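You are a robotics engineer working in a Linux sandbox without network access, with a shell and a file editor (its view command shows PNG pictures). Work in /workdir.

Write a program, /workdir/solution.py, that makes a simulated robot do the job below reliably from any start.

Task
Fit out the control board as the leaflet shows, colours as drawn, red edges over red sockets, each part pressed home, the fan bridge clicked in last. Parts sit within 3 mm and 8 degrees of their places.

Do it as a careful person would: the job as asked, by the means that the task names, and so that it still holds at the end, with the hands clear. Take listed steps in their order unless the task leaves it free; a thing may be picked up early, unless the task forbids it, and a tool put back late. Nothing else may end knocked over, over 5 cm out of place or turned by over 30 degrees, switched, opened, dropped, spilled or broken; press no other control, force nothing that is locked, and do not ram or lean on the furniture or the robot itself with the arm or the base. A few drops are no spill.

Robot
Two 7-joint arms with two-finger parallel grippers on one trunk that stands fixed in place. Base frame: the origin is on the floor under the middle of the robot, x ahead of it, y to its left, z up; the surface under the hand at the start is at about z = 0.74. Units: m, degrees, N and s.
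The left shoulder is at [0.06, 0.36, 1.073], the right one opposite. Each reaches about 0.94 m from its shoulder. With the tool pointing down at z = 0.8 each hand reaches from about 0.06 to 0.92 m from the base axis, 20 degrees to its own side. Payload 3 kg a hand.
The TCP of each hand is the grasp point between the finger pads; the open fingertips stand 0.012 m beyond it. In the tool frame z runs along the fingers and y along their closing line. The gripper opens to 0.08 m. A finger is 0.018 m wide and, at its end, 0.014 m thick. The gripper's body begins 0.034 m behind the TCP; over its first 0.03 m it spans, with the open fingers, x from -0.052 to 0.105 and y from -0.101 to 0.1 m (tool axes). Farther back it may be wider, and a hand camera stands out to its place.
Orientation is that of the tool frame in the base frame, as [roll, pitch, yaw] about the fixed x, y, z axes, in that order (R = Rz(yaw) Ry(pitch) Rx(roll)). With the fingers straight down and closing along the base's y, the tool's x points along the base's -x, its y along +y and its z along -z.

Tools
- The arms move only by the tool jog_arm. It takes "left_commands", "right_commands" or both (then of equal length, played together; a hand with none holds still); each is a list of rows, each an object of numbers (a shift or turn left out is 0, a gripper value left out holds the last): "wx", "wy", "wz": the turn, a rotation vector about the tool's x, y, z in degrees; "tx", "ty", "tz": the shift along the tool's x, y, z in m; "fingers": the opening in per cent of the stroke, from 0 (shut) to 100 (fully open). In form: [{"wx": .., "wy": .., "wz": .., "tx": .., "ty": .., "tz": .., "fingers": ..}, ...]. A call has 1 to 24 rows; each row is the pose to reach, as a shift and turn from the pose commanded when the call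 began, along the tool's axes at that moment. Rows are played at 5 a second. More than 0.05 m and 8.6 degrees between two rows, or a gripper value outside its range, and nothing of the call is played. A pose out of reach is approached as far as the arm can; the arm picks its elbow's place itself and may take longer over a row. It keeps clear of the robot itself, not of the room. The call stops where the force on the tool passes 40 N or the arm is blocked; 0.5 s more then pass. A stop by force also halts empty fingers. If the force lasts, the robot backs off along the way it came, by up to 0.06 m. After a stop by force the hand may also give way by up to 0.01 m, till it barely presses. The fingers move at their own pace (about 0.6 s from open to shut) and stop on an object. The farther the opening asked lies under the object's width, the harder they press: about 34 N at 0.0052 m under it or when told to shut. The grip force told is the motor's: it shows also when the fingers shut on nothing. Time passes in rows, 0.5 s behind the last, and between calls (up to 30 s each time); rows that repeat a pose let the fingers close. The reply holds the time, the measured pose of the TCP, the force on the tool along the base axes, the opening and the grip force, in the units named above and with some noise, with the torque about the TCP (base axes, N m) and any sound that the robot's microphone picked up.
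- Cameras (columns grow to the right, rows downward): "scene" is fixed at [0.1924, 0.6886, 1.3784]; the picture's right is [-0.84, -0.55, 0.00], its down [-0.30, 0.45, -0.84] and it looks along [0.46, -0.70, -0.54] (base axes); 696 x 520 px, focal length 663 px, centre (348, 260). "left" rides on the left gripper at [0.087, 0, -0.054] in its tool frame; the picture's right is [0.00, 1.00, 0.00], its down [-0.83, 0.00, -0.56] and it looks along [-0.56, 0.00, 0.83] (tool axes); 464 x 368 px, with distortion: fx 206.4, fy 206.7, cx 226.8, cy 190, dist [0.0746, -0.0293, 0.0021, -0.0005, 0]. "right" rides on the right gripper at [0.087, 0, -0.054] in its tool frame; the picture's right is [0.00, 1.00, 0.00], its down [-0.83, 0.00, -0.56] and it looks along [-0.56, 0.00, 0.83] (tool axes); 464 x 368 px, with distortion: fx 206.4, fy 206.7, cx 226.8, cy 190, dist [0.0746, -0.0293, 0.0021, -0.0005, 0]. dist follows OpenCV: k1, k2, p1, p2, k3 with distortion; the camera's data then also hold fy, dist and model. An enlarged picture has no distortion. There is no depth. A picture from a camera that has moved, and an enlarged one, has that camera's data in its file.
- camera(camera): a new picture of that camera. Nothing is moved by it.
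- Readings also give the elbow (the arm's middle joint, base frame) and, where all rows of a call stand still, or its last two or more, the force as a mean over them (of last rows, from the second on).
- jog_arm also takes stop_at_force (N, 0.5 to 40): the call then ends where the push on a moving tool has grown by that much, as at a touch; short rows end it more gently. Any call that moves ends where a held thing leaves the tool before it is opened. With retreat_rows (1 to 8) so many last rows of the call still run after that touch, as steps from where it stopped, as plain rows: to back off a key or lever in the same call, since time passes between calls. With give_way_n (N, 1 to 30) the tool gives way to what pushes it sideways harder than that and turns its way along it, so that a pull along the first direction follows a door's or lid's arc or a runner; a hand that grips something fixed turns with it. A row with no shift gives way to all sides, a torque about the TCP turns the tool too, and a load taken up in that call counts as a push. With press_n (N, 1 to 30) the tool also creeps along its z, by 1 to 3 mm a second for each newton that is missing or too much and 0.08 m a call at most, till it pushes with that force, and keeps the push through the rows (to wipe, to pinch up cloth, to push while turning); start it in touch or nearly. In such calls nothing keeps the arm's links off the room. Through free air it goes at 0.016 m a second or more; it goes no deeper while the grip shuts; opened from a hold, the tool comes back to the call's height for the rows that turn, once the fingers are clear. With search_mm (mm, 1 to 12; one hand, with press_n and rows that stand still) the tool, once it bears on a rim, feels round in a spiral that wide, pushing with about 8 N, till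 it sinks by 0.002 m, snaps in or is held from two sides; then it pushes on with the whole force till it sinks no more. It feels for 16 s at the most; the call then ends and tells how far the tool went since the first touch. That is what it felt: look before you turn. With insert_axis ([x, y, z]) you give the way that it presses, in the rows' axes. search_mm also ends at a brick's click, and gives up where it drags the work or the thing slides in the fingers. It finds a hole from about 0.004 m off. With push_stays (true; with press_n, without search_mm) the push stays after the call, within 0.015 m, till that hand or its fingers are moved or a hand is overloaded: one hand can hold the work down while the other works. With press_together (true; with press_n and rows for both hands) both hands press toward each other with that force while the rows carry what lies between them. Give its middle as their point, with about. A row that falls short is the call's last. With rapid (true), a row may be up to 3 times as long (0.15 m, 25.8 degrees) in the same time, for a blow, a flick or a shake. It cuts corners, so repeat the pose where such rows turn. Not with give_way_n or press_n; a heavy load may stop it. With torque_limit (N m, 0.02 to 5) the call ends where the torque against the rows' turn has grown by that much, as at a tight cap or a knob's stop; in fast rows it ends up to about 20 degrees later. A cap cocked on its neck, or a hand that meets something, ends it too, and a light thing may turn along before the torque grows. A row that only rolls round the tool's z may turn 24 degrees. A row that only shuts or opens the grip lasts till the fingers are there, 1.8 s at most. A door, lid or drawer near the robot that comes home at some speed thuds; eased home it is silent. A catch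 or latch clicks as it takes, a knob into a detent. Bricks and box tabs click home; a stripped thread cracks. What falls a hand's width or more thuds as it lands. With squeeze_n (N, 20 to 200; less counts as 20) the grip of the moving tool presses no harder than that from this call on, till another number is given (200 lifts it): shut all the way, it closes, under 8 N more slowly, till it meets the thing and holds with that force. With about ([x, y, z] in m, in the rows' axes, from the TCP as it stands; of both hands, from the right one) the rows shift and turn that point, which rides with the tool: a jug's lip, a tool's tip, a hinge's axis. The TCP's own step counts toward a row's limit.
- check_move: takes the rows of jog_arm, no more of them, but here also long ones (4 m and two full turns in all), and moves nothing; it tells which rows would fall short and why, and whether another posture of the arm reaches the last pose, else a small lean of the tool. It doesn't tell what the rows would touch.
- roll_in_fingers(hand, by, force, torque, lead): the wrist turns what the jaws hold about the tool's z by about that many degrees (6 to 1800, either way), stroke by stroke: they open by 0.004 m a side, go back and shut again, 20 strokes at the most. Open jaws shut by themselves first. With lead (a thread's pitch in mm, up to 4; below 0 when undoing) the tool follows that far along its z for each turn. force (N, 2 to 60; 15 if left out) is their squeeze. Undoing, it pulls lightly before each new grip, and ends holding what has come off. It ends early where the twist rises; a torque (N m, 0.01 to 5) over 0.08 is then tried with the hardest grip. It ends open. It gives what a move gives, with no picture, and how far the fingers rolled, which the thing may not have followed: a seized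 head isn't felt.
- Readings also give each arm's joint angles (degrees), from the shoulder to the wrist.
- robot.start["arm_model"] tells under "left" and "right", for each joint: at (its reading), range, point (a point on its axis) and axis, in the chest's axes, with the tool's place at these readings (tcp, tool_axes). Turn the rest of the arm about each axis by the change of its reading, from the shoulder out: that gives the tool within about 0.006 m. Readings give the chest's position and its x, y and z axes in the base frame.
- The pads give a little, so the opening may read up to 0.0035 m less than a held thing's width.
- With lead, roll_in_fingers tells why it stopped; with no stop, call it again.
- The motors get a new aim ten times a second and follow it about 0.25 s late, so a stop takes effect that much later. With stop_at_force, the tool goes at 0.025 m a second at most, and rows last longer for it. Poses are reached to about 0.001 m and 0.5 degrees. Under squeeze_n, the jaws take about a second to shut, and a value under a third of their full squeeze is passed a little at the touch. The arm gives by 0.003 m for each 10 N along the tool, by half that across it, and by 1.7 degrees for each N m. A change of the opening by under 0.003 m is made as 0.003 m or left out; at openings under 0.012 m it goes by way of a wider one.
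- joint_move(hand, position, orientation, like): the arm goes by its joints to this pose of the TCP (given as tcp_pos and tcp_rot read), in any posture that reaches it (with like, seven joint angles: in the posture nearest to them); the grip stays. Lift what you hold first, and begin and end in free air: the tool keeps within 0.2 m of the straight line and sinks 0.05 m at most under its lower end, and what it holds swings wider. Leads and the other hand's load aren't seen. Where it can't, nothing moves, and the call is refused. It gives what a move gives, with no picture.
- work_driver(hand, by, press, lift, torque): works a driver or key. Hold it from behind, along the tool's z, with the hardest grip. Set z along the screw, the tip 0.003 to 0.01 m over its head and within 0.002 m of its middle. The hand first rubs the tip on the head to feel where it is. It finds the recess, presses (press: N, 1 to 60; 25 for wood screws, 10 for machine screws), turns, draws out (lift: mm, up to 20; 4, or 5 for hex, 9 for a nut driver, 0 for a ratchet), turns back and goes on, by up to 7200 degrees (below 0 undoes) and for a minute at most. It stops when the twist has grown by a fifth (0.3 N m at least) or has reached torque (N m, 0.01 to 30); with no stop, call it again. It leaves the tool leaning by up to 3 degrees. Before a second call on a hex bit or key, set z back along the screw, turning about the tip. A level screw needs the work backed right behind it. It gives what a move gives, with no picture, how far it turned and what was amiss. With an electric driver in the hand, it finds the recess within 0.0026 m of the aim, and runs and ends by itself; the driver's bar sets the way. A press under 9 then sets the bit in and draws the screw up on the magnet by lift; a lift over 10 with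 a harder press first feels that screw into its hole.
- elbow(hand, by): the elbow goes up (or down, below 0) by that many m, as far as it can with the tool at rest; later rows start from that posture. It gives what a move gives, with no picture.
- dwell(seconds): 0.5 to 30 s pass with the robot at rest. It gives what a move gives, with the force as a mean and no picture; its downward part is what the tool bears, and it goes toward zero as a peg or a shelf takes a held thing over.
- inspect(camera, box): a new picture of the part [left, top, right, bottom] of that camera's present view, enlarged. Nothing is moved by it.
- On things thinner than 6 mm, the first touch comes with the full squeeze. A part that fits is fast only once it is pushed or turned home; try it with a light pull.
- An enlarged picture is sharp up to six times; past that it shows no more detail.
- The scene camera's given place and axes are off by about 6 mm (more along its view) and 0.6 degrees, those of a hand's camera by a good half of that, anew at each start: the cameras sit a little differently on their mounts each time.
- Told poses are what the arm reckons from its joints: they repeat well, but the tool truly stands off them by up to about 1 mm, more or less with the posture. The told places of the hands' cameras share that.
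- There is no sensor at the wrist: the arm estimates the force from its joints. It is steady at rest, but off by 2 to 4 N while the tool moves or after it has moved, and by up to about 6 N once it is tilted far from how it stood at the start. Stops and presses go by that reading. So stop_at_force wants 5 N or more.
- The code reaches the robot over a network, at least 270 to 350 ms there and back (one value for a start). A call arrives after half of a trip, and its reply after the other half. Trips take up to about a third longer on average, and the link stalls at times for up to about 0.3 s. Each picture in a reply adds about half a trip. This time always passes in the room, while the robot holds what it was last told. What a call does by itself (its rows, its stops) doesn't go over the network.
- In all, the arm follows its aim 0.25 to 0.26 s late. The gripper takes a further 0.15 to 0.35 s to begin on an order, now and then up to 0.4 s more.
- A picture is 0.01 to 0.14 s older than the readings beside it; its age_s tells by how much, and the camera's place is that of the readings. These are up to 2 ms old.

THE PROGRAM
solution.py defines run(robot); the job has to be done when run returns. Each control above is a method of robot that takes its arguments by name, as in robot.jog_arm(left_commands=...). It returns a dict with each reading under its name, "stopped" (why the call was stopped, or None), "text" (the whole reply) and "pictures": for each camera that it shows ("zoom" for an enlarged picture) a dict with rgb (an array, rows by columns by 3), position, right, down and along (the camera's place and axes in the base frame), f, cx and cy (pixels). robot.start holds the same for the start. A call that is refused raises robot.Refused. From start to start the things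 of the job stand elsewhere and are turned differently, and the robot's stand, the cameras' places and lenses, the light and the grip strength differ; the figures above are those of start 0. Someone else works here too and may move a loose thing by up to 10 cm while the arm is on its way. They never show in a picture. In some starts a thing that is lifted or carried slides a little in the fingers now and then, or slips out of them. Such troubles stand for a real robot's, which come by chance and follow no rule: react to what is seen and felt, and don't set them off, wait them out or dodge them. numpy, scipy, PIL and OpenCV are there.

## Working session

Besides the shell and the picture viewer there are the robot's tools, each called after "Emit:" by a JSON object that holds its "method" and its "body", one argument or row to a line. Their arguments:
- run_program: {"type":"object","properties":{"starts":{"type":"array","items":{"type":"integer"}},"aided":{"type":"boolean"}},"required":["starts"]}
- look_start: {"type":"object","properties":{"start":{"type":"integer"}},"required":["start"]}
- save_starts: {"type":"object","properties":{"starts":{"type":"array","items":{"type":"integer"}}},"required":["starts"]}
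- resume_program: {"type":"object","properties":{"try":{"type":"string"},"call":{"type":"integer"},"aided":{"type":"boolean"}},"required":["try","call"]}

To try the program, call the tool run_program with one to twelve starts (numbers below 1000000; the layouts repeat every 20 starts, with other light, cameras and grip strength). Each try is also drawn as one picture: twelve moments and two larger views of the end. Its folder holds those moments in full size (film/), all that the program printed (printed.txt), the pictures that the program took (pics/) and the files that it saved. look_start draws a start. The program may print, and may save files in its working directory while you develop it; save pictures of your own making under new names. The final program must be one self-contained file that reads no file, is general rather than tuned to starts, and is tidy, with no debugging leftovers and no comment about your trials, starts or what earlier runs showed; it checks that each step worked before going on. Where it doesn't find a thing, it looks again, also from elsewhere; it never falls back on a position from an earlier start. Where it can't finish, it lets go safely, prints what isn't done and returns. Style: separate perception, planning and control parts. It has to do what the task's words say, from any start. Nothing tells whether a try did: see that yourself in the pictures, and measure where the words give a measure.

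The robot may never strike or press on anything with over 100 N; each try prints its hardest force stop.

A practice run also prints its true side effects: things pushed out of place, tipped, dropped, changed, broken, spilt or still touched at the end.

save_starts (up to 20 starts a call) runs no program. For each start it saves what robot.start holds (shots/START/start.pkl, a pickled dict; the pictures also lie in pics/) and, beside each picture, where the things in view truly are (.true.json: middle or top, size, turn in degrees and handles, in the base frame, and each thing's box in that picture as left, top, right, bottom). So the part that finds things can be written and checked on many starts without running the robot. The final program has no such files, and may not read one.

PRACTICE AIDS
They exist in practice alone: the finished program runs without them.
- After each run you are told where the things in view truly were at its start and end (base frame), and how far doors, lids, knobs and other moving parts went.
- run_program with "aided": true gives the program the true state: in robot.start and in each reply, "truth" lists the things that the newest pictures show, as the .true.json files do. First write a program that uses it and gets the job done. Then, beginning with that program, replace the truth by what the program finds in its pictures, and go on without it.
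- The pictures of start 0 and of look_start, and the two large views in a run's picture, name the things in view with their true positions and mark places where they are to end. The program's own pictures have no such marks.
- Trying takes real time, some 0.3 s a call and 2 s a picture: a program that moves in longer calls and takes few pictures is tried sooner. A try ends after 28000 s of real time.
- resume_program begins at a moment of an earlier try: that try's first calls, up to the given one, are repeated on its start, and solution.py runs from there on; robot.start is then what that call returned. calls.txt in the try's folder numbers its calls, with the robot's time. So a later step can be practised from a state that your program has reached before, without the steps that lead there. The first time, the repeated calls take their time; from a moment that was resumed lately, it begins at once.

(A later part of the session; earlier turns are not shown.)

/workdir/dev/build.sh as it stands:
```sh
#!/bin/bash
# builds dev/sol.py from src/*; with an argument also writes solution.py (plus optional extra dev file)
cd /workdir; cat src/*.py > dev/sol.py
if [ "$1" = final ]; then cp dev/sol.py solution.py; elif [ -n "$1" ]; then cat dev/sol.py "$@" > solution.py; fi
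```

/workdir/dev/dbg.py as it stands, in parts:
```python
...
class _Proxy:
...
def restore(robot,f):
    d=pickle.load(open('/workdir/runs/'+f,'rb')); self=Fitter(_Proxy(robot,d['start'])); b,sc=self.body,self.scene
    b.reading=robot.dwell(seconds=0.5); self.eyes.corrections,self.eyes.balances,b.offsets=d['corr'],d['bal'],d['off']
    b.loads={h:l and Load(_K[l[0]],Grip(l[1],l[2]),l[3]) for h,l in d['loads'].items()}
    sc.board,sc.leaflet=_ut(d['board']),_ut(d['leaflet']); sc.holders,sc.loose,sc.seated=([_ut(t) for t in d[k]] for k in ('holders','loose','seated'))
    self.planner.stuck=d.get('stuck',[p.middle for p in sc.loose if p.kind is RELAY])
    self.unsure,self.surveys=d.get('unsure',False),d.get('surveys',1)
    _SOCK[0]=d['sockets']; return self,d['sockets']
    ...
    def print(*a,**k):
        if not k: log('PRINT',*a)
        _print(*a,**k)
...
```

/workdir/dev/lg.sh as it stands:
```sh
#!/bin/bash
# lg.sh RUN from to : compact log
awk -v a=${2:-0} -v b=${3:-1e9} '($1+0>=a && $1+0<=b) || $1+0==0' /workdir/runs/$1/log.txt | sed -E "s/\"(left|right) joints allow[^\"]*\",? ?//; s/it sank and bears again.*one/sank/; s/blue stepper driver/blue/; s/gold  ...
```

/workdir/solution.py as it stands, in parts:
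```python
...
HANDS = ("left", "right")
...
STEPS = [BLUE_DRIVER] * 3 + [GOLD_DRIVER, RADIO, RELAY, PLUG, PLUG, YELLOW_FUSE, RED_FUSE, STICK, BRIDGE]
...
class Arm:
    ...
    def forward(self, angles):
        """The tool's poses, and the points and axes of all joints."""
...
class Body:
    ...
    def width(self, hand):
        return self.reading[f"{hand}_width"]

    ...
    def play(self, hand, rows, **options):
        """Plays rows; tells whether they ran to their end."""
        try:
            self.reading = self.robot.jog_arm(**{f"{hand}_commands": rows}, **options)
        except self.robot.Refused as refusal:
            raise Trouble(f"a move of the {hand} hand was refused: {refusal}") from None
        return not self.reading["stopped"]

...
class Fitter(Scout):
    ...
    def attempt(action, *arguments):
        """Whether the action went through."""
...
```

```bash
cd /workdir && cat dev/tile.py; ls runs/029_start60/film | head -20; ls runs/029_start60/pics | tail -3; python dev/tile.py v/a.png 2 0.55 runs/029_start60/o050_id.jpg runs/029_start60/o051_id.jpg runs/029_start60/o052_id.jpg runs/029_start60/o053_id.jpg; cat dev/slips.py; python dev/slips.py 020 021 029
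```

```text
import sys,cv2,numpy as np
# tile.py out cols scale [rot] files...
out,cols,sc=sys.argv[1],int(sys.argv[2]),float(sys.argv[3]); fs=sys.argv[4:]
rot=False
if fs[0]=='rot': rot=True; fs=fs[1:]
ims=[cv2.imread(f) for f in fs]
if rot: ims=[i[::-1,::-1] for i in ims]
ims=[cv2.resize(i,None,fx=sc,fy=sc,interpolation=cv2.INTER_CUBIC if sc>=1 else cv2.INTER_AREA) for i in ims]
h=max(i.shape[0] for i in ims); w=max(i.shape[1] for i in ims)
W=np.zeros((h*((len(ims)+cols-1)//cols),w*cols,3),np.uint8)
for k,i in enumerate(ims):
    i=i.copy(); cv2.putText(i,fs[k].split('/')[-1][:-4],(3,12),0,0.4,(255,255,0),1)
    W[k//cols*h:k//cols*h+i.shape[0],k%cols*w:k%cols*w+i.shape[1]]=i
cv2.imwrite(out,W)
00_0s.png
01_38s.png
02_91s.png
03_155s.png
04_256s.png
05_359s.png
06_619s.png
07_849s.png
08_1051s.png
09_1232s.png
10_1516s.png
11_1716s.png
817_zoom.png
820_zoom.json
820_zoom.png
import re,glob,sys
for f in sorted(sum([glob.glob(f'runs/{r}_start*/log.txt') for r in sys.argv[1:]],[])):
    L=open(f).read().split('\n')
    try: C=open(f.replace('log.txt','carry.txt')).read().split('\n')
    except: C=[]
    for i,l in enumerate(L):
        if 'SLIP at' in l:
            t=float(l.split()[0]); p=[float(x) for x in re.search(r'\[(.*)\]',l).group(1).split()]
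            kind=re.search(r'Trouble: the (.*) slipped',L[i+1]); kind=kind.group(1) if kind else '?'
            prev=[m for m in L[:i] if re.search(r'PICK|PASS|SEAT|PUT',m)][-1].split()
            tc=float([m for m in L[:i] if 'closed' in m][-1].split()[0]); wc=[m for m in L[:i] if 'closed' in m][-1].split()[3]
            nxt=next((m for m in L[i:] if 'identify' in m and kind in m),None)
            q=[float(x) for x in re.search(r'\[(.*?)\]',nxt).group(1).split()] if nxt else None
            d='%4.0f mm %s'%(((p[0]-q[0])**2+(p[1]-q[1])**2)**.5,[round(q[0]-p[0]),round(q[1]-p[1])]) if q else 'lost'
            c=[m for m in C if m and abs(float(m.split()[0])-t)<0.2]
            print(f[5:16],'%-14s'%kind[:14],prev[1],'+%4.1fs'%(t-tc),wc,p,d,'|',c[0].split(']')[1] if c else '')
020_start23 relay          PASS +17.7s 0.0211 [-191.0, 39.0, 80.0]  156 mm [-144, 59] |  29 mm 29 deg 2.3 s
020_start23 fan bridge     PICK + 9.6s 0.0408 [362.0, 92.0, 85.0]    6 mm [0, -6] | 
020_start25 radio module   SEAT +15.8s 0.0151 [39.0, -5.0, 68.0]   47 mm [44, 16] | 
020_start25 fan bridge     PICK + 2.7s 0.0408 [300.0, 100.0, 87.0]    1 mm [1, -1] | 
020_start28 firmware stick PICK + 2.7s 0.0165 [262.0, -156.0, 78.0]    1 mm [1, 1] | 
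020_start28 fan bridge     PICK + 9.8s 0.0409 [331.0, 110.0, 87.0]    4 mm [-4, 2] | 
021_start30 blue stepper d PASS +10.6s 0.0223 [-194.0, 37.0, 73.0]   35 mm [25, 24] |  23 mm 41 deg 2.8 s
021_start36 terminal plug  PASS + 5.6s 0.0147 [-285.0, 96.0, 57.0]   22 mm [3, -22] |  17 mm 0 deg 2.9 s
021_start37 gold stepper d PICK + 2.7s 0.0222 [-172.0, 73.0, 58.0]   53 mm [-49, 19] | 
021_start37 relay          SEAT +14.6s 0.021 [-70.0, -1.0, 121.0]   60 mm [-55, -25] |  112 mm 94 deg 6.2 s
021_start37 terminal plug  PASS +14.6s 0.0145 [-182.0, 40.0, 90.0]   64 mm [21, 60] |  140 mm 28 deg 2.4 s
021_start41 terminal plug  SEAT +21.4s 0.0144 [-77.0, -59.0, 119.0]   49 mm [-12, -47] |  43 mm 1 deg 1.4 s
029_start42 blue stepper d SEAT +12.8s 0.011 [-161.0, 43.0, 111.0]   13 mm [-12, 4] |  43 mm 13 deg 4.7 s
029_start42 blue stepper d SEAT +14.2s 0.011 [-175.0, 41.0, 120.0]  191 mm [-189, 30] |  1 mm 0 deg 1.0 s
029_start45 blue stepper d SEAT +10.0s 0.0122 [-157.0, 41.0, 107.0]   35 mm [25, -24] |  48 mm 14 deg 2.4 s
029_start45 radio module   SEAT +10.8s 0.0147 [40.0, -4.0, 66.0]    6 mm [0, 6] | 
029_start47 gold stepper d PASS + 7.3s 0.0221 [-197.0, 39.0, 70.0]   57 mm [-24, 52] |  20 mm 0 deg 1.6 s
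029_start47 relay          SEAT +17.3s 0.0211 [-62.0, -3.0, 78.0]   23 mm [-15, 18] | 
029_start48 terminal plug  PASS + 2.9s 0.0143 [-176.0, 38.0, 90.0]   71 mm [48, 52] | 
029_start52 fan bridge     SEAT + 7.5s 0.0407 [262.0, 16.0, 85.0]   14 mm [0, 14] |  23 mm 0 deg 4.5 s
029_start52 fan bridge     SEAT + 9.8s 0.0407 [129.0, -99.0, 112.0]   19 mm [-18, -7] |  135 mm 5 deg 1.9 s
029_start55 firmware stick SEAT + 9.5s 0.0163 [203.0, -83.0, 104.0]   32 mm [24, -21] |  125 mm 3 deg 1.7 s
029_start60 gold stepper d PASS + 7.7s 0.0223 [-352.0, 113.0, 56.0] lost |  18 mm 0 deg 4.5 s
029_start71 gold stepper d PASS +15.7s 0.0224 [-187.0, 37.0, 71.0]  104 mm [-26, 101] |  2 mm 10 deg 1.5 s
029_start71 terminal plug  SEAT +21.0s 0.0145 [-37.0, -51.0, 120.0] lost |  34 mm 67 deg 2.6 s
```

View /workdir/v/a.png

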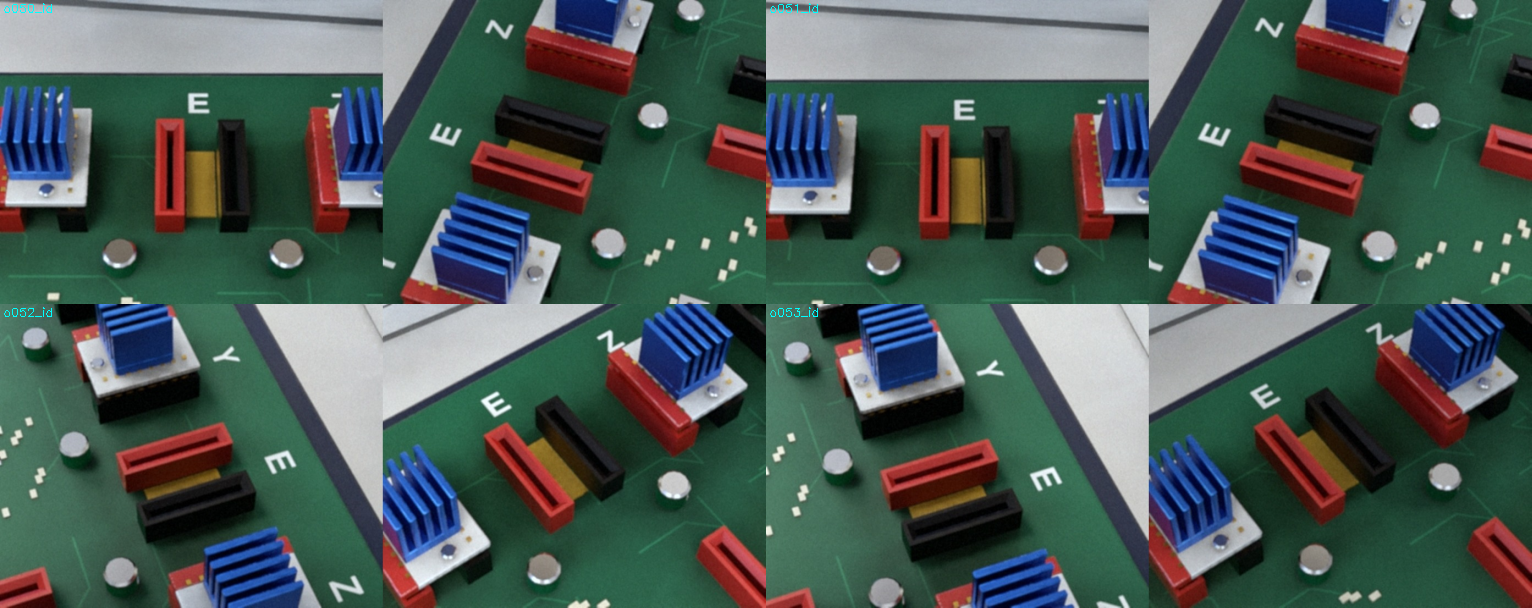

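```bash
cd /workdir && ls runs/029_start60/ | grep -v "^o0\|^st_" ; cp runs/029_start60/film/11_1716s.png v/a.png; grep -n "camera" runs/029_start60/calls.txt | awk -F: '$1>0' | sed -n 1,200p | tail -30
```

```text
calls.txt
carry.txt
film
film.png
log.txt
pics
printed.txt
solution.py
586:586 1347.3 s camera
588:588 1351.0 s camera
592:592 1359.4 s camera
594:594 1361.6 s camera
596:596 1365.0 s camera
598:598 1367.8 s camera
622:622 1424.1 s camera
624:624 1426.9 s camera
627:627 1432.5 s camera
629:629 1435.0 s camera
631:631 1437.4 s camera
633:633 1440.3 s camera
655:655 1494.9 s camera
657:657 1497.7 s camera
660:660 1503.4 s camera
662:662 1505.9 s camera
664:664 1508.2 s camera
666:666 1510.9 s camera
689:689 1563.9 s camera
691:691 1567.5 s camera
694:694 1573.4 s camera
696:696 1575.8 s camera
698:698 1578.2 s camera
700:700 1581.0 s camera
722:722 1636.3 s camera
724:724 1639.3 s camera
727:727 1645.5 s camera
729:729 1648.0 s camera
731:731 1650.8 s camera
733:733 1654.4 s camera
```

View /workdir/v/a.png

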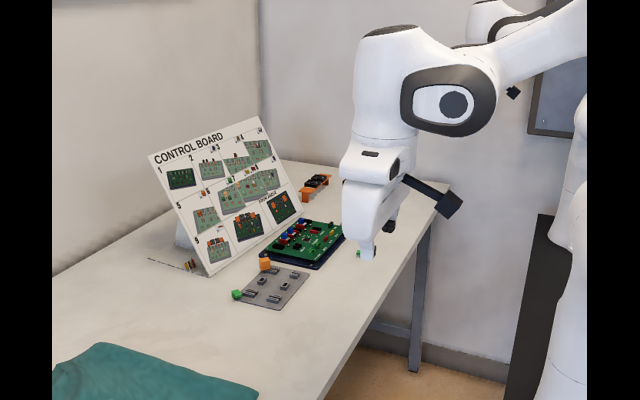

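```bash
cd /workdir && cat src/12_things.py; sed -n 1,177p src/26_layout.py | grep -n "def \|^[A-Z_]* =" 
```

```text
@dataclass(eq=False)
class Kind:
    """A kind of part. Its frame has z up and lies where the part meets the rim of its socket."""
    name: str
    shape: Shape
    colour: int
    holds: list
    either_way: bool


def module(row, width, colour, body, fine=None):
    """A small circuit board with a red edge on two rows of pins."""
    pins = [box(about(side * row / 2, 0.82), about((n - 3.5) * 2.54, 0.82), (-6.1, 0), GOLD)
            for side in (-1, 1) for n in range(8)]
    return Shape(body + [box((3.25 - width / 2, width / 2), 22.75, (2.3, 4), colour),
                         box((-0.3 - width / 2, 3.25 - width / 2), 23.1, (2.3, 4.05), RED),
                         box(about(-row / 2, 2.5), 18.85, (0, 2.3), RED),
                         box(about(row / 2, 2.5), 18.85, (0, 2.3), BLACK)] + pins, fine)


def driver(name, colour):
    sink = box(12.15, 12.75, (4, 17.45), colour)
    fins = [box(about(n * 2.73, 1.24), 12.75, (6.95, 17.45), colour) for n in range(-2, 3)]
    fine = module(12.85, 18.45, PALE, fins + [box(12.15, 12.75, (4, 6.95), colour)])
    return Kind(name, module(12.85, 18.45, PALE, [sink], fine), colour, [sink, box(18.8, 23, (2.4, 4))], False)


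def radio():
    can = box(16.1, 18.1, (4, 13.35), PALE, 0.8)
    return Kind("radio module", module(20, 25.6, BLUE, [can]), BLUE, [can, box(26, 23, (2.4, 4))], False)


def relay():
    body = box(21.95, 15.95, (0, 23.9), ORANGE, 1)
    blades = [box(about(x, 0.75), about(y, 4.2), (-7.9, 0), GOLD) for x in (-6, 6) for y in (-3.25, 3.25)]
    return Kind("relay", Shape([body] + blades), ORANGE, [body], True)


def plug():
    body, nose = box(15.6, (-10.5, 3.8), (0, 14), GREEN, 0.7), box(14, 6.6, (-7, 0.7), GREEN)
    tip = box(14, 6.6, (-8, -3), GREEN, 1)
    windows = [box(about(x, 3.4), (-10.7, -9.8), (3.1, 6.5), BLACK) for x in (-5.1, 0, 5.1)]
    screws = [box(about(x, 3), about(-5, 3), (13.5, 14.3)) for x in (-5.1, 0, 5.1)]
    return Kind("terminal plug", Shape([body, nose, tip] + windows + screws), GREEN, [body, nose], False)


def fuse(name, colour):
    body, cap = box(17.9, 3.95, (0, 10.2), colour, 0.3), box(19.2, 5.25, (10.2, 12.55), colour, 0.5)
    blades = [box(about(x, 5.2), 0.7, (-6.5, 0)) for x in (-4.7, 4.7)]
    return Kind(name, Shape([body, cap] + blades), colour, [box(19.2, 5.25, (1, 12.55))], True)


def stick():
    body = box(17, 8, (0, 30.15), PURPLE, 1.5)
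    return Kind("firmware stick", Shape([body, box(12, 4.5, (-10.5, 0), PALE)]), PURPLE, [body], True)


def bridge():
    boxes = []
    for side in (-1, 1):
        boxes += [box((side * 47, side * 83.8), 41.9, (25.9, 29.5), ORANGE, 0.5),
                  box(94, (side * 18.2, side * 20.95), (25.9, 29.5), ORANGE, 0.5),
                  box(about(side * 25, 40.1), 40.1, (29.5, 40), BLACK, 0.8),
                  box(about(side * 80, 8.1), 20, (-6, 25.9), ORANGE, 0.3)]
    ends = [box((side * 48, side * 74), 41.9, (25.9, 29.5)) for side in (-1, 1)]
    return Kind("fan bridge", Shape(boxes), ORANGE, [box(90, 41.9, (25.9, 40))] + ends, True)


BLUE_DRIVER, GOLD_DRIVER = driver("blue stepper driver", BLUE), driver("gold stepper driver", GOLD)
RED_FUSE, YELLOW_FUSE = fuse("red fuse", RED), fuse("yellow fuse", GOLD)
RADIO, RELAY, PLUG, STICK, BRIDGE = radio(), relay(), plug(), stick(), bridge()
STEPS = [BLUE_DRIVER] * 3 + [GOLD_DRIVER, RADIO, RELAY, PLUG, PLUG, YELLOW_FUSE, RED_FUSE, STICK, BRIDGE]

PCB_TOP = 18.0
SOCKET_HEIGHT = {"driver": 7.4, "radio": 7.4, "relay": 8.8, "plug": 8.8, "fuse": 9.0, "stick": 12.8, "bridge": 7.7}
BOARD_SOCKETS = ([("driver", x, 40) for x in (-48, -16, 16, 48)] + [("radio", 40, -4), ("relay", -62, -2)]
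                 + [("plug", x, -49) for x in (-76, -38)] + [("fuse", x, -49) for x in (4, 42)]
                 + [("stick", 81, -30), ("bridge", 0, 40)])
HOLDER_SOCKETS = {
    "left": [("driver", -52, 28), ("plug", 0, 28), ("driver", 52, 28),
             ("driver", -52, -28), ("plug", 0, -28), ("relay", 52, -28)],
    "right": [("radio", -52, 28), ("fuse", 0, 28), ("fuse", -52, -28), ("driver", 0, -28), ("stick", 52, -28)]}


def socket_boxes(name, x, y, floor, colour=NONE):
    pieces = {"driver": [(-6.38, 5.65, 23.4, RED), (6.38, 5.65, 23.4, BLACK)],
              "radio": [(-10, 5.65, 23.4, RED), (10, 5.65, 23.4, BLACK)],
              "relay": [(-6, 5.6, 15.35, BLACK), (6, 5.6, 15.35, BLACK)],
              "bridge": [(-80, 14.6, 26.55, BLACK), (80, 14.6, 26.55, BLACK)],
              "plug": [(0, 18.2, 11, NONE)], "fuse": [(0, 19.1, 5.7, colour)], "stick": [(0, 16.6, 9.1, NONE)]}
    return [box(about(x + offset, width), about(y, length), (floor, floor + SOCKET_HEIGHT[name]), paint)
            for offset, width, length, paint in pieces[name]]


def board_shape(fuse_colours=(NONE, NONE)):
    boxes = [box(229.5, 159.5, (0, 7.3), BLUE, 1.5), box(190, 130, (7.3, PCB_TOP - 1.6)),
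             box(199.8, 139.8, (PCB_TOP - 1.6, PCB_TOP), GREEN)]
    paints = iter(fuse_colours)
    for name, x, y in BOARD_SOCKETS:
        boxes += socket_boxes(name, x, y, PCB_TOP, next(paints) if name == "fuse" else NONE)
        if name == "plug":
            boxes.append(box(about(x, 18.2), about(y + 6.5, 1.8), (PCB_TOP, PCB_TOP + 13.8)))
    return Shape(boxes)


def holder_shape(side):
    return Shape([box(160, 110, (0, 4))] + [b for s in HOLDER_SOCKETS[side] for b in socket_boxes(*s, 4)])


CAPACITORS = Shape([box(about(x, 7), about(19, 7), (PCB_TOP, PCB_TOP + 9)) for x in (-64, -32, 0, 32, 64)])
TABLE_TOP = Shape([box(3000, 3000, (-200, 0))])
WALLS = Shape([box(3000, (-900, -590), (0, 1500)), box((420, 900), 3000, (0, 1500))])
LEAFLET = Shape([box(424, (-2, 305), (-8, 1))])
LEAFLET_LEAN = pose(rotation=turn("x", 60))
LEAFLET_PRINT = ["..++......................+........",
                 ".+#####++.+++++...........+++++....",
                 ".+######+.+++++++++..+....++++++++.",
                 ".+######..++++++++++++++..++++++++.",
                 "...+++#+.+++++++++++++++++++++++++.",
                 ".............+++.+++++++++++++++++.",
                 "........++......+++...+++++......+.",
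                 ".......+++......++....+++++......+.",
                 "............+++++++++++++++++......",
                 "...+++.....+++++++++++++++++++++...",
                 "...++++++..+++++++++++++++++++++...",
                 "...++++++.++++++++++++++++++++++...",
                 "..+++++++.++++++++++++++++++++++...",
                 "..+++++++...++++++..++++++.++++....",
                 ".+......+....+++...................",
                 "............#####++.....########...",
                 "...+#++....+#######+....#+####+#...",
                 "..++++++...#########....########...",
                 "..++++++...########+....########...",
                 ".+++++++...++######+....########...",
                 "....++++........+++.....########..."]

MOUNT = pose([0.087, 0, -0.0536], axes([-0.8275, 0, -0.5615], [-0.5615, 0, 0.8275]))
STROKE, FINGERTIP = 0.08, 0.0122
PALM = Shape([box(42, 202, (-60, -34)), box(62, 206, (-100, -60)), box((-52, -20), 42, (-72, -42)),
              box((78, 108), 30, (-80, -47)), box((30, 80), 16, (-96, -62))])


def fingers(opening):
    near = opening / MM / 2
    return Shape([box(width, (side * (near + inner), side * (near + outer)), reach) for side in (-1, 1)
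                  for width, inner, outer, reach in ((17.6, 0, 14, (-6, 12.2)), (19, 7, 19, (-14, -6)),
                                                     (21, 11, 26, (-34, -14)))])


def pads(opening):
    """The black finger pads, as far as they show the hand's camera clean edges."""
    near = opening / MM / 2
    return Shape([box(width, (side * (near + inner), side * (near + outer)), reach, colour) for side in (-1, 1)
                  for width, inner, outer, reach, colour in ((17.4, 2, 9.46, (-5.2, 10.05), BLACK),
                                                             (17.6, -0.5, 2, (-5.4, 11), NONE),
                                                             (19, 7.6, 22, (-30, -4.8), NONE))])
7:def lattice(x, y, z, step):
13:def across_rim(width, depth, z, apart):
22:def masked(view, image):
27:def contrast(views, images, pairs, frames, most=1.0):
36:def best_place(rate, around, spans, steps, levels=3):
50:def white_balance(view):
57:def calibrate_camera(views, openings, levels):
73:    def rate(frames):
85:    def correction(tool):
88:    def level(tool):
98:def find_board(views, near=None):
109:def find_leaflet(views, board):
117:    def rate(frames):
132:def find_holder(views, around, span, degrees):
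149:    def vivid(self):
153:def standing_out(view):
164:def sightings(view):
```

```bash
cd /workdir && awk '$2>749 && $2<800' runs/029_start60/calls.txt | grep -n "camera\|inspect" | head -20; ls runs/029_start60/pics | grep png | awk -F_ '$1>=300 && $1<=420' | tr '\n' ' '
```

```text
4:310 755.0 s camera
6:312 757.8 s camera
10:316 765.1 s camera
12:318 767.5 s camera
14:320 770.4 s camera
16:322 774.0 s camera
20:326 785.5 s inspect
24:330 795.8 s inspect
26:332 799.1 s inspect
302_zoom.png 309_zoom.png 314_zoom.png 319_zoom.png 328_zoom.png 333_zoom.png 334_right.png 340_zoom.png 345_zoom.png 351_zoom.png 355_left.png 357_left.png 362_right.png 364_right.png 366_right.png 368_right.png 372_zoom.png 376_zoom.png 378_zoom.png 381_zoom.png 383_zoom.png 385_zoom.png 389_left.png 391_left.png 394_right.png 396_right.png 398_right.png 400_right.png 405_zoom.png 409_zoom.png 412_zoom.png 414_zoom.png 416_zoom.png 419_zoom.png 
```

```bash
cd /workdir && P=runs/029_start60/pics; python dev/tile.py v/a.png 3 1.0 rot $P/355_left.png $P/357_left.png $P/389_left.png $P/391_left.png $P/362_right.png $P/364_right.png; sed -n 145,177p src/26_layout.py; sed -n 105,131p src/26_layout.py
```

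```text
    length: float
    areas: np.ndarray

    @property
    def vivid(self):
        return self.areas.sum() - self.areas[BLACK]


def standing_out(view):
    """Where a picture is vivid, or much darker than its surroundings."""
    value = view.rgb.max(2)
    small = cv2.resize((value * 200).astype(np.uint8), None, fx=0.2, fy=0.2, interpolation=cv2.INTER_AREA)
    around = cv2.resize(cv2.medianBlur(small, 2 * int(view.f / 40) + 3), value.shape[::-1]) / 200
    marks = view.colours.copy()
    marks[..., [NONE, PALE]] = 0
    marks[..., BLACK] *= value < 0.45 * around
    return marks * view.open[..., None]


def sightings(view):
    fresh = standing_out(view) * (1 - view.expected)
    mask = cv2.morphologyEx((fresh.max(2) > 0.5).astype(np.uint8), cv2.MORPH_CLOSE, np.ones((3, 3), np.uint8))
    count, labels, stats, centres = cv2.connectedComponentsWithStats(mask)
    found = []
    for n in range(1, count):
        point = view.on_level(centres[n], TABLE + 0.012)
        pixel = apply(inverse(view.camera), point)[2] / view.f
        steep = angle_between(view.camera[:3, 3] - point, UP) < 62
        if steep and stats[n, 4] * pixel ** 2 > 30e-6 and stats[n, 2:4].max() * pixel < 0.22:
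            points = view.on_level(np.argwhere(labels == n)[:, ::-1], TABLE + 0.012)
            point = np.average(points, 0, apply(inverse(view.camera), points)[:, 2] ** 3)
            found.append(Sighting(point, stats[n, 2:4].max() * pixel, fresh[labels == n].sum(0) * pixel ** 2))
    return found
        near, (0.03, 0.03, 0, 10))
    return best_place(lambda frames: contrast(views, green, pairs, frames), around, spans, (0.015, 0.015, 1, 10))


def find_leaflet(views, board):
    """The pose of the leaflet's card behind the board, and how well its print agrees (0 to 1)."""
    ink = np.array([[".+#".index(mark) for mark in line] for line in LEAFLET_PRINT], float)
    rows, columns = np.indices(ink.shape).reshape(2, -1)
    points = apply(LEAFLET_LEAN, np.column_stack([columns * 12 - 204, 254.3 - rows * 11.83, 0 * rows]) * MM)
    images = [masked(view, np.where(view.silhouette(board.shape, board.frame) < 0,
                                    -view.blurred(view.f / 100).mean(2), np.nan)) for view in views]

    def rate(frames):
        total = 0
        for view, image in zip(views, images):
            dark = sample(image, view.pixels(apply(frames, points)) + 1)
            shown = np.isfinite(dark)
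            count = shown.sum(1, keepdims=True) + 1e-6
            a, b = (np.where(shown, v - np.where(shown, v, 0).sum(1, keepdims=True) / count, 0)
                    for v in (dark, ink.ravel()))
            total += (a * b).sum(1) / np.sqrt((a * a).sum(1) * (b * b).sum(1) + 1e-6) * np.sqrt(shown.mean(1))
        return total / len(views)

    foot, agreement = best_place(rate, board.frame @ pose([0, 0.17, 0]), (0.12, 0.24, 0, 30), (0.012, 0.015, 1, 5))
    return foot @ LEAFLET_LEAN, agreement
```

View /workdir/v/a.png

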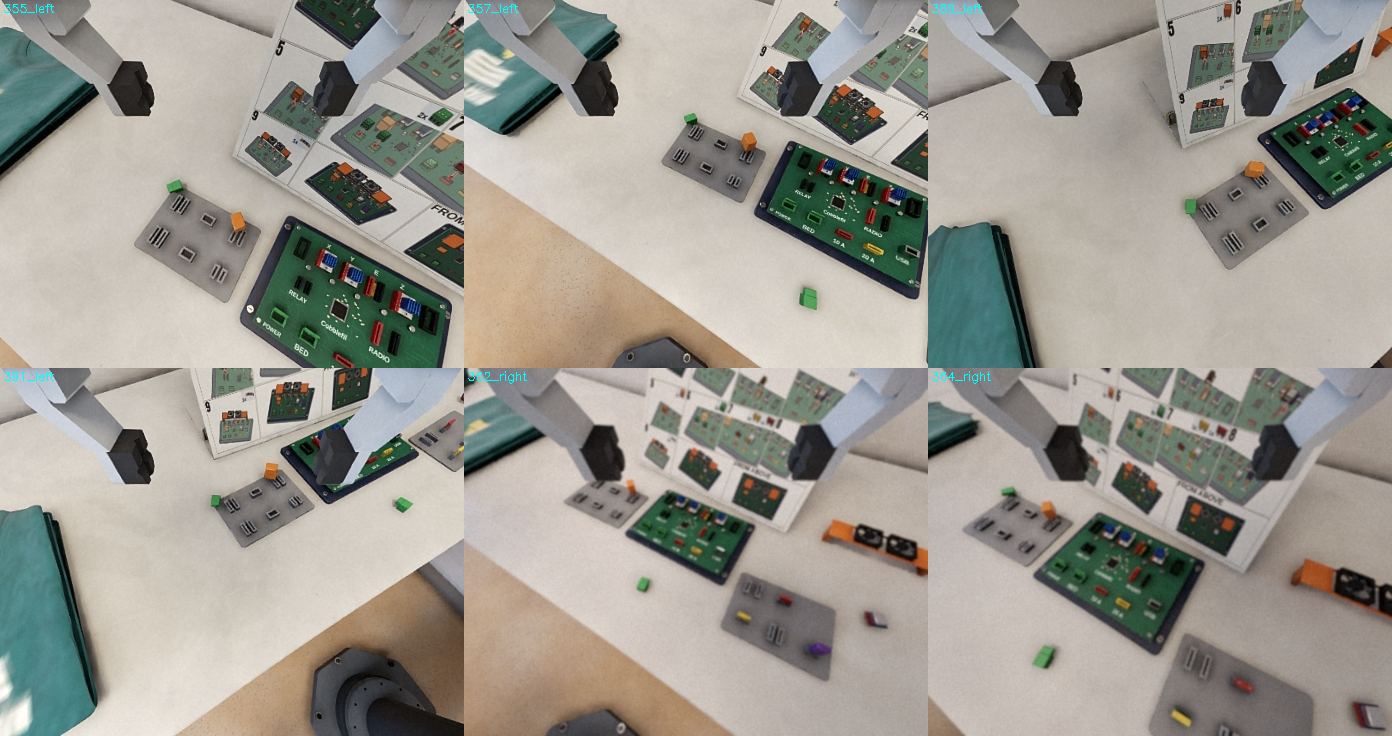

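```bash
cd /workdir && dev/lg.sh 029_start60 715 751 200; awk '$2>735 && $2<752' runs/029_start60/calls.txt; cat runs/029_start60/carry.txt | tail -5; cat dev/ck.py
```

```text
 720.1   press CLICK 25 ['search_mm'] [-0.2  0.9 -0.2] [-0.3  0.1  0.1] 0.011
 723.8   conf OK o047 s0.79 c0.85 [ 0.3  0.2 -0.9] [ 1.1 -0.3 -0.3] T err [-0.8  1.1 -0.6] tilt 0/1
 723.8 PICK gold left w23.0 lean1 own105 m-0.08 at [ 6.2  0.  -4.7] close [0. 1. 0.]
 736.6   conf OK o048 s0.89 c0.91 [-0.9 -0.   0.2] [ 0.4 -0.3 -0.3] T err [-1.2  0.7 -1. ] tilt 106/106
 741.9   closed left 0.0223 35.9 [0.3, 0.2, 1.0]
 745.1   hand OK o049 s0.85 c0.92 [0.5 0.1 0.5] [-0.1 -0.6  0.1] T err [-1.4  0.5 -0.2] tilt 106/107
 745.1 PASS left top w12.8 tip11.0 close[0. 1. 0.] m0.72 z0.81
 749.6    swing left False 34 [  3.  37.   2. 110.  -1.  32. -34.] stopped (left hand): the held thing left the tool; the commanded pose is now the measured one
 749.6   SLIP at [-352.  113.   56.]
 749.6 PRINT Trouble: the gold slipped out of the fingers.
 749.6 SURVEY 1
298 735.3 s joint_move
299 736.6 s jog_arm
300 737.0 s inspect
301 738.5 s jog_arm
302 740.3 s jog_arm
303 741.9 s jog_arm
304 743.8 s jog_arm
305 745.1 s jog_arm
306 745.5 s inspect
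307 749.6 s joint_move
 666.5 left [-182.    3.  117.] 28 mm 76 deg 3.3 s
 700.7 right [-95.  16. 117.] 71 mm 60 deg 6.5 s
 703.3 right [-24.  28. 114.] 73 mm 58 deg 2.6 s
 705.9 right [ 48.  40. 112.] 73 mm 58 deg 2.6 s
 749.6 left [-352.  113.   56.] 18 mm 0 deg 4.5 s
from dv import *
KN={k.name:k for k in STEPS}
def _ut(d): return None if d is None else (Thing(Shape(d[0]),d[1]) if d[2] is None else part_at(KN[d[2]],d[1]))
def ck(run,t):
    f=min(glob.glob(f'../runs/{run}/st_*.pkl'),key=lambda f:abs(float(f.split('st_')[-1][:-4])-t)); d=pickle.load(open(f,'rb')); st=d['start']
    chest=pose(st['chest position'],np.transpose(st['chest axes'])); arms={h:Arm(st['arm_model'][h],chest) for h in HANDS}
    sc=Scene(_ut(d['board']),_ut(d['leaflet']),*([_ut(t) for t in d[k]] for k in ('holders','loose','seated')))
    loads={h:l and Load(KN[l[0]],Grip(l[1],l[2]),l[3]) for h,l in d['loads'].items()}
    return Planner(arms,sc),sc,loads,d
def where(sc,p): return (apply(inverse(sc.board.frame),p)*1000).round()
def unview(d):
    v=View.__new__(View); v.rgb=d['rgb'].astype(np.float32)/200; v.f,v.centre,v.told,v.camera=d['f'],d['centre'],d['told'],d['camera']
    v.open=d['open'].astype(np.float32); v.size=np.array(v.rgb.shape[1::-1]); v.colours=colour_maps(cv2.GaussianBlur(v.rgb,(0,0),0.8))
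    v.expected=np.unpackbits(d['expected'])[:v.colours.size].reshape(v.colours.shape).astype(np.float32); v.hidden_by=[(Shape(b),T) for b,T in d['hidden']]; v._blurred={}
    return v
def dd(A,B):
    s=step_of(inverse(A)@B); return '%s %s'%((s[:3]*1000).round(1),np.degrees(s[3:]).round(1))
def ov(v,items,s=1.5):
    im=cv2.resize(img(v),None,fx=s,fy=s,interpolation=cv2.INTER_CUBIC)
    for sh,T,col in items:
        for p in outline(v,sh.fine,T,3/s,0,True)[1]:
            q=(p+0.5)*s-0.5; cv2.circle(im,(int(round(q[0])),int(round(q[1]))),1,col,-1)
    return cv2.resize(im[::-1,::-1],(696,552),interpolation=cv2.INTER_AREA)
```

```bash
cd /workdir && ls runs/029_start60/st_07* && cat > dev/x5.py <<'E'
def _run(robot):
    fitter,sockets=restore(robot,open('/workdir/dev/resume.txt').read().strip())
    b=fitter.body; hand=next(h for h in HANDS if b.loads[h])
    if _SQ:
        b.play(hand,[{'fingers':0.0}]*2,squeeze_n=_SQ); print('grip',b.reading[hand+'_grip_force'],b.width(hand))
    kind,socket=list(zip(STEPS,sockets))[len(fitter.scene.seated)]
    fitter.attempt(fitter.advance,kind,socket)
    robot.dwell(seconds=2)
_SQ=20
E
echo 029_start60/st_0745.1.pkl > dev/resume.txt; dev/build.sh dev/dbg.py; cat dev/x5.py >> solution.py
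```

```text
runs/029_start60/st_0723.8.pkl
runs/029_start60/st_0745.1.pkl
runs/029_start60/st_0749.6.pkl
```

Emit:
{"method": "resume_program", "body": {
  "try": "029_start60",
  "call": 306
}}

```text
start 60: the program ran to its end; ended at 760 s after 6 calls; force stops 0; side effects: none; picture: runs/030_start60/film.png
truly, at the start (base frame, m): stepper driver middle [0.81, 0.308, 0.749], turned 140.0 degrees; terminal plug middle [0.711, 0.244, 0.751], turned 55.0 degrees; relay middle [0.71, 0.125, 0.762], turned -131.0 degrees; stepper driver middle [0.508, 0.162, 0.749], turned -142.0 degrees; terminal plug middle [0.538, -0.042, 0.747], turned -77.0 degrees; stepper driver middle [0.587, 0.025, 0.749], turned -85.0 degrees; blade fuse middle [0.57, -0.216, 0.756], turned -86.0 degrees; stepper driver middle [0.738, -0.17, 0.752], turned -94.0 degrees; firmware stick middle [0.578, -0.319, 0.766], turned -86.0 degrees; radio module middle [0.674, -0.393, 0.75], turned -67.0 degrees; blade fuse middle [0.63, -0.263, 0.756], turned -86.0 degrees; fan bridge middle [0.808, -0.375, 0.763], turned -89.0 degrees; parts holder middle [0.602, -0.265, 0.748], turned -86.0 degrees; parts holder middle [0.665, 0.168, 0.746], turned -88.0 degrees
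truly, at the end (base frame, m): stepper driver middle [0.87, 0.193, 0.751], turned -150.0 degrees; terminal plug middle [0.711, 0.244, 0.751], turned 55.0 degrees; relay middle [0.71, 0.125, 0.762], turned -131.0 degrees; stepper driver middle [0.725, -0.002, 0.771], turned -90.0 degrees; terminal plug middle [0.538, -0.042, 0.747], turned -77.0 degrees; stepper driver middle [0.725, -0.034, 0.771], turned -90.0 degrees; blade fuse middle [0.57, -0.216, 0.756], turned -86.0 degrees; stepper driver middle [0.725, -0.098, 0.771], turned -90.0 degrees; firmware stick middle [0.578, -0.319, 0.766], turned -86.0 degrees; radio module middle [0.674, -0.393, 0.75], turned -67.0 degrees; blade fuse middle [0.63, -0.263, 0.756], turned -86.0 degrees; fan bridge middle [0.808, -0.375, 0.763], turned -89.0 degrees; parts holder middle [0.665, 0.168, 0.746], turned -88.0 degrees; leaflet middle [0.889, -0.022, 0.873], turned -95.0 degrees; parts holder middle [0.602, -0.265, 0.748], turned -86.0 degrees
grip 22.3 0.0226
Trouble: the gold stepper driver slipped out of the fingers.
```

```bash
cd /workdir; cat runs/030_start60/log.txt | cut -c1-220; tail -8 runs/030_start60/calls.txt; cat runs/030_start60/carry.txt; cat > dev/x5.py <<'E'
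def _run(robot):
    fitter,sockets=restore(robot,open('/workdir/dev/resume.txt').read().strip())
    b=fitter.body; hand=next(h for h in HANDS if b.loads[h])
    print(b.reading['time'],b.reading[hand+'_tcp_pos'],b.reading[hand+'_tcp_rot'],b.reading[hand+'_joint angles'])
    sw=Body.swing
    def swing(self,h,p):
        print('goal',self.arms[h].forward(p)[0][0][:3,3],np.degrees(p))
        r=sw(self,h,p); print('\n'.join(l for l in self.reading['text'].split('\n') if not l.startswith(('right','chest')))); return r
    Body.swing=swing
    kind,socket=list(zip(STEPS,sockets))[len(fitter.scene.seated)]
    fitter.attempt(fitter.advance,kind,socket)
E
dev/build.sh dev/dbg.py; cat dev/x5.py >> solution.py
```

```text
 751.3 PRINT grip 22.3 0.0226
 751.3 PASS left top w12.8 tip11.0 close[0. 1. 0.] m0.72 z0.81
 753.4    swing left False 13 [  8.  47.   3.  90.  -3.  42. -27.] stopped (left hand): the held thing left the tool; the commanded pose is now the measured one
 756.5   SLIP at [-197.   -1.   70.]
 756.5 PRINT Trouble: the gold stepper driver slipped out of the fingers.
 756.5 END real 297
305 745.1 s jog_arm
306 745.5 s inspect
307 750.1 s dwell
308 751.3 s jog_arm
309 753.4 s joint_move
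310 754.7 s joint_move
311 756.5 s joint_move
312 759.4 s dwell
 753.4 left [-323.  109.   57.] 36 mm 0 deg 2.1 s
 754.7 left [-323.  110.   69.] 12 mm 0 deg 1.3 s
 756.5 left [-197.   -1.   70.] 167 mm 1 deg 1.8 s
```

Emit:
{"method": "resume_program", "body": {
  "try": "029_start60",
  "call": 306
}}

```text
start 60: the program ran to its end; ended at 791 s after 20 calls; force stops 0; side effects: cb driver2 is still touched; picture: runs/031_start60/film.png
truly, at the start (base frame, m): stepper driver middle [0.81, 0.308, 0.749], turned 140.0 degrees; terminal plug middle [0.711, 0.244, 0.751], turned 55.0 degrees; relay middle [0.71, 0.125, 0.762], turned -131.0 degrees; stepper driver middle [0.508, 0.162, 0.749], turned -142.0 degrees; terminal plug middle [0.538, -0.042, 0.747], turned -77.0 degrees; stepper driver middle [0.587, 0.025, 0.749], turned -85.0 degrees; blade fuse middle [0.57, -0.216, 0.756], turned -86.0 degrees; stepper driver middle [0.738, -0.17, 0.752], turned -94.0 degrees; firmware stick middle [0.578, -0.319, 0.766], turned -86.0 degrees; radio module middle [0.674, -0.393, 0.75], turned -67.0 degrees; blade fuse middle [0.63, -0.263, 0.756], turned -86.0 degrees; fan bridge middle [0.808, -0.375, 0.763], turned -89.0 degrees; parts holder middle [0.602, -0.265, 0.748], turned -86.0 degrees; parts holder middle [0.665, 0.168, 0.746], turned -88.0 degrees
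truly, at the end (base frame, m): stepper driver middle [0.684, 0.138, 0.814], turned 90.0 degrees; terminal plug middle [0.711, 0.244, 0.751], turned 55.0 degrees; relay middle [0.71, 0.125, 0.762], turned -131.0 degrees; terminal plug middle [0.538, -0.042, 0.747], turned -77.0 degrees; stepper driver middle [0.725, -0.034, 0.771], turned -90.0 degrees; fan bridge middle [0.808, -0.375, 0.763], turned -89.0 degrees; parts holder middle [0.665, 0.168, 0.746], turned -88.0 degrees; leaflet middle [0.889, -0.022, 0.873], turned -95.0 degrees
t_tcp_pos: [0.6838, 0.1483, 0.8298]
left_tcp_rot: [179.8, 1.2, 140.4]
left_contact_force: [0.5, -0.1, -1.9]
left_ft_torque: [-0.12, 0.01, -0.03]
left_width: 0.0223
left_grip_force: 35.5
left_joint angles: [14.6, 37.1, 4.4, 102.9, -3.8, 38.9, -18.6]
left_elbow: [0.3062, 0.2889, 1.275]
goal [0.68 0.15 0.83] [ 5.99 43.89  6.23 91.44 33.86 60.68 15.  ]
time: 756.9
left_tcp_pos: [0.6838, 0.1478, 0.8304]
left_tcp_rot: [-157.2, -27.3, -160.5]
left_contact_force: [1.6, 3.1, -3.7]
left_ft_torque: [-0.5, 0.09, -0.05]
left_width: 0.0223
left_grip_force: 36.3
left_joint angles: [5.8, 44.1, 6.5, 91.1, 33.3, 61.0, 15.4]
left_elbow: [0.336, 0.3229, 1.243]
goal [0.68 0.15 0.83] [-2.87 47.26  7.72 98.6  78.53 69.97 36.5 ]
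time: 759.0
left_tcp_pos: [0.6834, 0.1482, 0.83]
left_tcp_rot: [-179.1, -72.9, -91.0]
left_contact_force: [0.8, 3.6, -6.3]
left_ft_torque: [-0.86, -0.12, -0.07]
left_width: 0.0223
left_grip_force: 35.6
left_joint angles: [-2.5, 47.2, 7.2, 98.6, 78.8, 70.4, 36.3]
left_elbow: [0.348, 0.3619, 1.227]
goal [0.68 0.15 0.81] [-2.54 50.09  7.38 96.96 78.83 69.84 35.22]
time: 760.2
left_tcp_pos: [0.6838, 0.1484, 0.8083]
left_tcp_rot: [-178.9, -72.9, -91.2]
left_contact_force: [2.4, 4.4, -5.0]
left_ft_torque: [-0.66, -0.02, -0.11]
left_width: 0.0223
left_grip_force: 35.8
left_joint angles: [-2.5, 50.2, 7.3, 96.9, 78.9, 70.1, 35.0]
left_elbow: [0.3549, 0.363, 1.2129]
goal [0.68 0.09 0.89] [ 19.64  46.04  16.2   85.1   28.67  36.57 -82.09]
time: 768.6
left_tcp_pos: [0.6838, 0.1482, 0.8084]
left_tcp_rot: [-179.0, -72.9, -91.1]
left_contact_force: [2.3, 3.6, -6.5]
left_ft_torque: [-0.79, -0.08, -0.19]
left_width: 0.0223
left_grip_force: 35.9
left_joint angles: [-2.5, 50.1, 7.3, 96.9, 78.9, 70.0, 35.1]
left_elbow: [0.3551, 0.3618, 1.2131]
goal [0.53 0.31 0.98] [ -6.27   1.69   1.31 131.16  36.53  67.64  14.77]
time: 788.2
left_tcp_pos: [0.5268, 0.3061, 0.9839]
left_tcp_rot: [-158.2, -30.0, -145.7]
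left_contact_force: [1.8, 3.5, -3.2]
left_ft_torque: [-0.54, 0.07, -0.02]
left_width: 0.0302
left_grip_force: 0.1
left_joint angles: [-5.5, 1.5, 0.6, 131.3, 36.6, 67.4, 14.7]
left_elbow: [0.15, 0.368, 1.387]
goal [0.36 0.4  1.03] [ -5.43 -43.71  -2.18 163.82  -1.74  59.89  -6.16]
time: 790.5
left_tcp_pos: [0.3598, 0.4005, 1.0304]
left_tcp_rot: [179.9, 0.1, 179.9]
left_contact_force: [0.6, 0.7, -0.2]
left_ft_torque: [-0.07, -0.13, -0.02]
left_width: 0.0302
left_grip_force: 0.0
left_joint angles: [-5.5, -43.9, -2.2, 163.9, -1.8, 59.9, -6.3]
left_elbow: [-0.0999, 0.3479, 1.3581]
```

```bash
cd /workdir && dev/lg.sh 029_start48 0 1e9 170 | grep -A2 "press\|SEAT" | grep -v "^--" | head -60
```

```text
 282.5 SEAT left 0
 288.7   hand OK o019 s0.77 c0.74 [-0.1  0.  -0.1] [-0.2  0.4  0.6] T err [-0.4 -0.9 -0.2] tilt 1/1
 288.7   board o020_board [-0.1  0.3  0.2] [-0.2  0.1  0.1] s0.81
 303.7   press CLICK 25 ['search_mm'] [ 0.1  1.  -0.3] [0.7 0.3 0.3] 0.0112
 307.0   conf OK o021 s0.87 c0.85 [ 0.4  0.4 -0.3] [1.1 0.5 0. ] T err [-1.  -0.6 -0.1] tilt 0/1
 307.0 PICK blue left w23.0 lean16 own90 m0.02 at [ 6.5  0.  -2.8] close [ 0. -1.  0.]
 362.9 SEAT right 1
 370.4   hand OK o027 s0.73 c0.91 [-0.1 -0.1  0. ] [ 0.3  0.8 -0.2] T err [-2.1  1.5 -2. ] tilt 2/1
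 370.4   board o028_board [-0.1  0.3 -0.8] [ 0.  -0.  -0.1] s0.80
 388.7   press NOCLICK 25 ['search_mm'] [-0.4  0.1 -2.4] [ 1.6  0.4 -0.2] 0.012
 391.1   press CLICK 30 [] [-2.3  1.  -5.4] [ 1.8  0.7 -0.1] 0.012
 395.5    jog short right [ 2.3  1.1 15.6] [-0.4  0.2  0.1]
 395.5   conf OK o029 s0.68 c0.97 [-0.2  0.1 -0. ] [ 0.3  1.2 -0.6] T err [-1.3 -0.  -0.8] tilt 0/1
 444.1 SEAT right 3
 459.1   hand OK o035 s0.84 c0.82 [0.1 0.2 0.2] [-0.1  0.1  0.2] T err [-2.2 -0.2 -1.2] tilt 1/0
 459.1   board o036_board [ 0.   0.1 -1. ] [ 0.  -0.1 -0. ] s0.73
 471.2   press CLICK 25 ['search_mm'] [ 0.2 -0.9  0.6] [1.6 0.3 0.3] 0.0112
 474.7   conf OK o037 s0.79 c0.87 [ 0.3 -0.3  1.6] [ 0.5  0.9 -0.3] T err [-2.2 -0.7 -1.2] tilt 1/1
 474.7 PICK gold left w23.0 lean16 own90 m0.03 at [ 6.5  0.  -2.8] close [ 0. -1.  0.]
 544.4 SEAT right 2
 551.9   hand OK o043 s0.66 c0.76 [2.8 0.2 2.3] [ 0.7  0.2 -0.8] T err [-1.9 -0.6  0.1] tilt 1/1
 551.9   board o044_board [-0.   0.4 -0.9] [ 0.  -0.1 -0. ] s0.80
 576.3   press CLICK 25 ['search_mm'] [ 0.4  0.6 -0.6] [ 0.9  0.  -0. ] 0.012
 580.0   conf OK o045 s0.76 c0.84 [-0.1  0.1  0.3] [0.  0.7 0.3] T err [-1.4 -0.1 -0.4] tilt 1/1
 580.0 PICK radio module right w18.1 lean0 own0 m1.02 at [-0.   0.  19.7] close [ 0. -1.  0.]
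 595.9 SEAT right 4
 603.7   hand OK o048 s0.94 c0.87 [-0.  -0.  -0.1] [ 0.  -0.2 -0. ] T err [-1.4 -0.  -0.8] tilt 0/0
 603.7   board o049_board [ 0.1  0.2 -0.2] [ 0.  0. -0.] s0.70
 613.2   press CLICK 25 ['search_mm'] [ 0.2  0.4 -0.9] [ 0.1 -0.   0.2] 0.0168
 616.5   conf OK o050 s0.86 c0.86 [0.2 0.1 0.3] [-0.1 -0.7  0.1] T err [-1.7 -0.4  0. ] tilt 0/1
 616.5 PICK relay right w21.9 lean0 own90 m0.77 at [ 0. -8.  4.] close [-1.  0.  0.]
 667.3 SEAT left 5
 674.7   hand OK o056 s0.92 c0.97 [-0.  -0.4  0.2] [-0.2  0.1  0. ] T err [-2.  -0.5  0.7] tilt 0/0
 674.7   board o057_board [-0.1  0.   0.2] [0.  0.1 0.2] s0.87
 688.1   press CLICK 25 ['search_mm'] [-0.1 -0.9  1. ] [ 1.7 -1.   0.2] 0.0207
 691.4   conf OK o058 s0.94 c0.97 [-0.1 -0.7  1.9] [ 1.3 -1.3 -0.3] T err [-2.7  0.1  2. ] tilt 2/2
 691.4 PICK terminal plug left w15.6 lean0 own90 m-0.23 at [ 0.   9.1 -1. ] close [-1.  0.  0.]
 841.9 SEAT right 6
 846.8   hand OK o070 s0.92 c0.77 [ 0.1 -0.   0.1] [ 0.1  0.2 -0.1] T err [-1.5 -0.6 -0.7] tilt 0/0
 846.8   board o071_board [ 0.  -0.2 -0.6] [-0.1 -0.   0. ] s0.72
 859.0   press CLICK 25 ['search_mm'] [ 0.6  0.4 -1.9] [ 1.1 -0.1 -0.2] 0.0132
 862.1   conf OK o072 s0.84 c0.89 [0.6 0.3 0.5] [ 0.6 -0.2 -0.1] T err [-2.  -0.7 -0.1] tilt 1/1
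 862.1 PICK terminal plug left w15.6 lean45 own135 m-0.76 at [ 0.   7.3 -6.4] close [-1.  0.  0.]
 909.6 SEAT right 7
 920.8   hand OK o078 s0.91 c0.79 [ 0.  -0.2 -0.1] [-0.2 -0.  -0.1] T err [-2.3 -0.6 -0.9] tilt 0/0
 920.8   board o079_board [ 0.6 -0.4 -0.9] [0.1 0.  0.1] s0.63
 935.9   press CLICK 25 ['search_mm'] [ 0.7 -1.2 -3.3] [-0.1 -1.7 -0.1] 0.0143
 939.1   conf OK o080 s0.79 c0.90 [-0.7  0.2  0.5] [ 2.5 -0.3 -0.3] T err [-1.5 -0.1 -0.6] tilt 3/3
 939.1 PICK yellow fuse right w5.2 lean0 own0 m1.12 at [-0.   0.  16.3] close [ 0. -1.  0.]
 954.0 SEAT right 9
 962.4   hand OK o084 s0.70 c0.54 [0.1 0.1 0.1] [ 0.1  0.  -0.6] T err [-1.5 -0.1 -1. ] tilt 0/0
 962.4   board o085_board [ 0.2  0.1 -0.9] [-0.1 -0.1  0.1] s0.80
 971.5   press CLICK 25 ['search_mm'] [ 0.1  0.2 -0.7] [ 0.3  0.5 -0.3] 0.0036
 974.9   conf OK o086 s0.75 c0.93 [0.3 0.1 0.7] [0.2 0.5 0.1] T err [-1.6 -0.8 -0.1] tilt 0/0
 974.9 PICK red fuse right w5.2 lean0 own0 m1.11 at [-0.   0.  17.8] close [ 0. -1.  0.]
 989.1 SEAT right 8
 997.4   hand OK o090 s0.73 c0.55 [-0.2  0.   0.1] [-0.4  0.9 -0.2] T err [-1.8 -0.7 -0.9] tilt 0/1
 997.4   board o091_board [ 0.1 -0.2 -0.6] [-0.1 -0.1  0. ] s0.77
1006.7   press CLICK 25 ['search_mm'] [-0.1  0.1 -0.3] [ 0.2  0.2 -0.1] 0.0036
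1010.1   conf OK o092 s0.90 c0.93 [0.5 0.2 0.6] [-0.2  0.1 -0.4] T err [-1.7 -0.8  0.1] tilt 0/0
```

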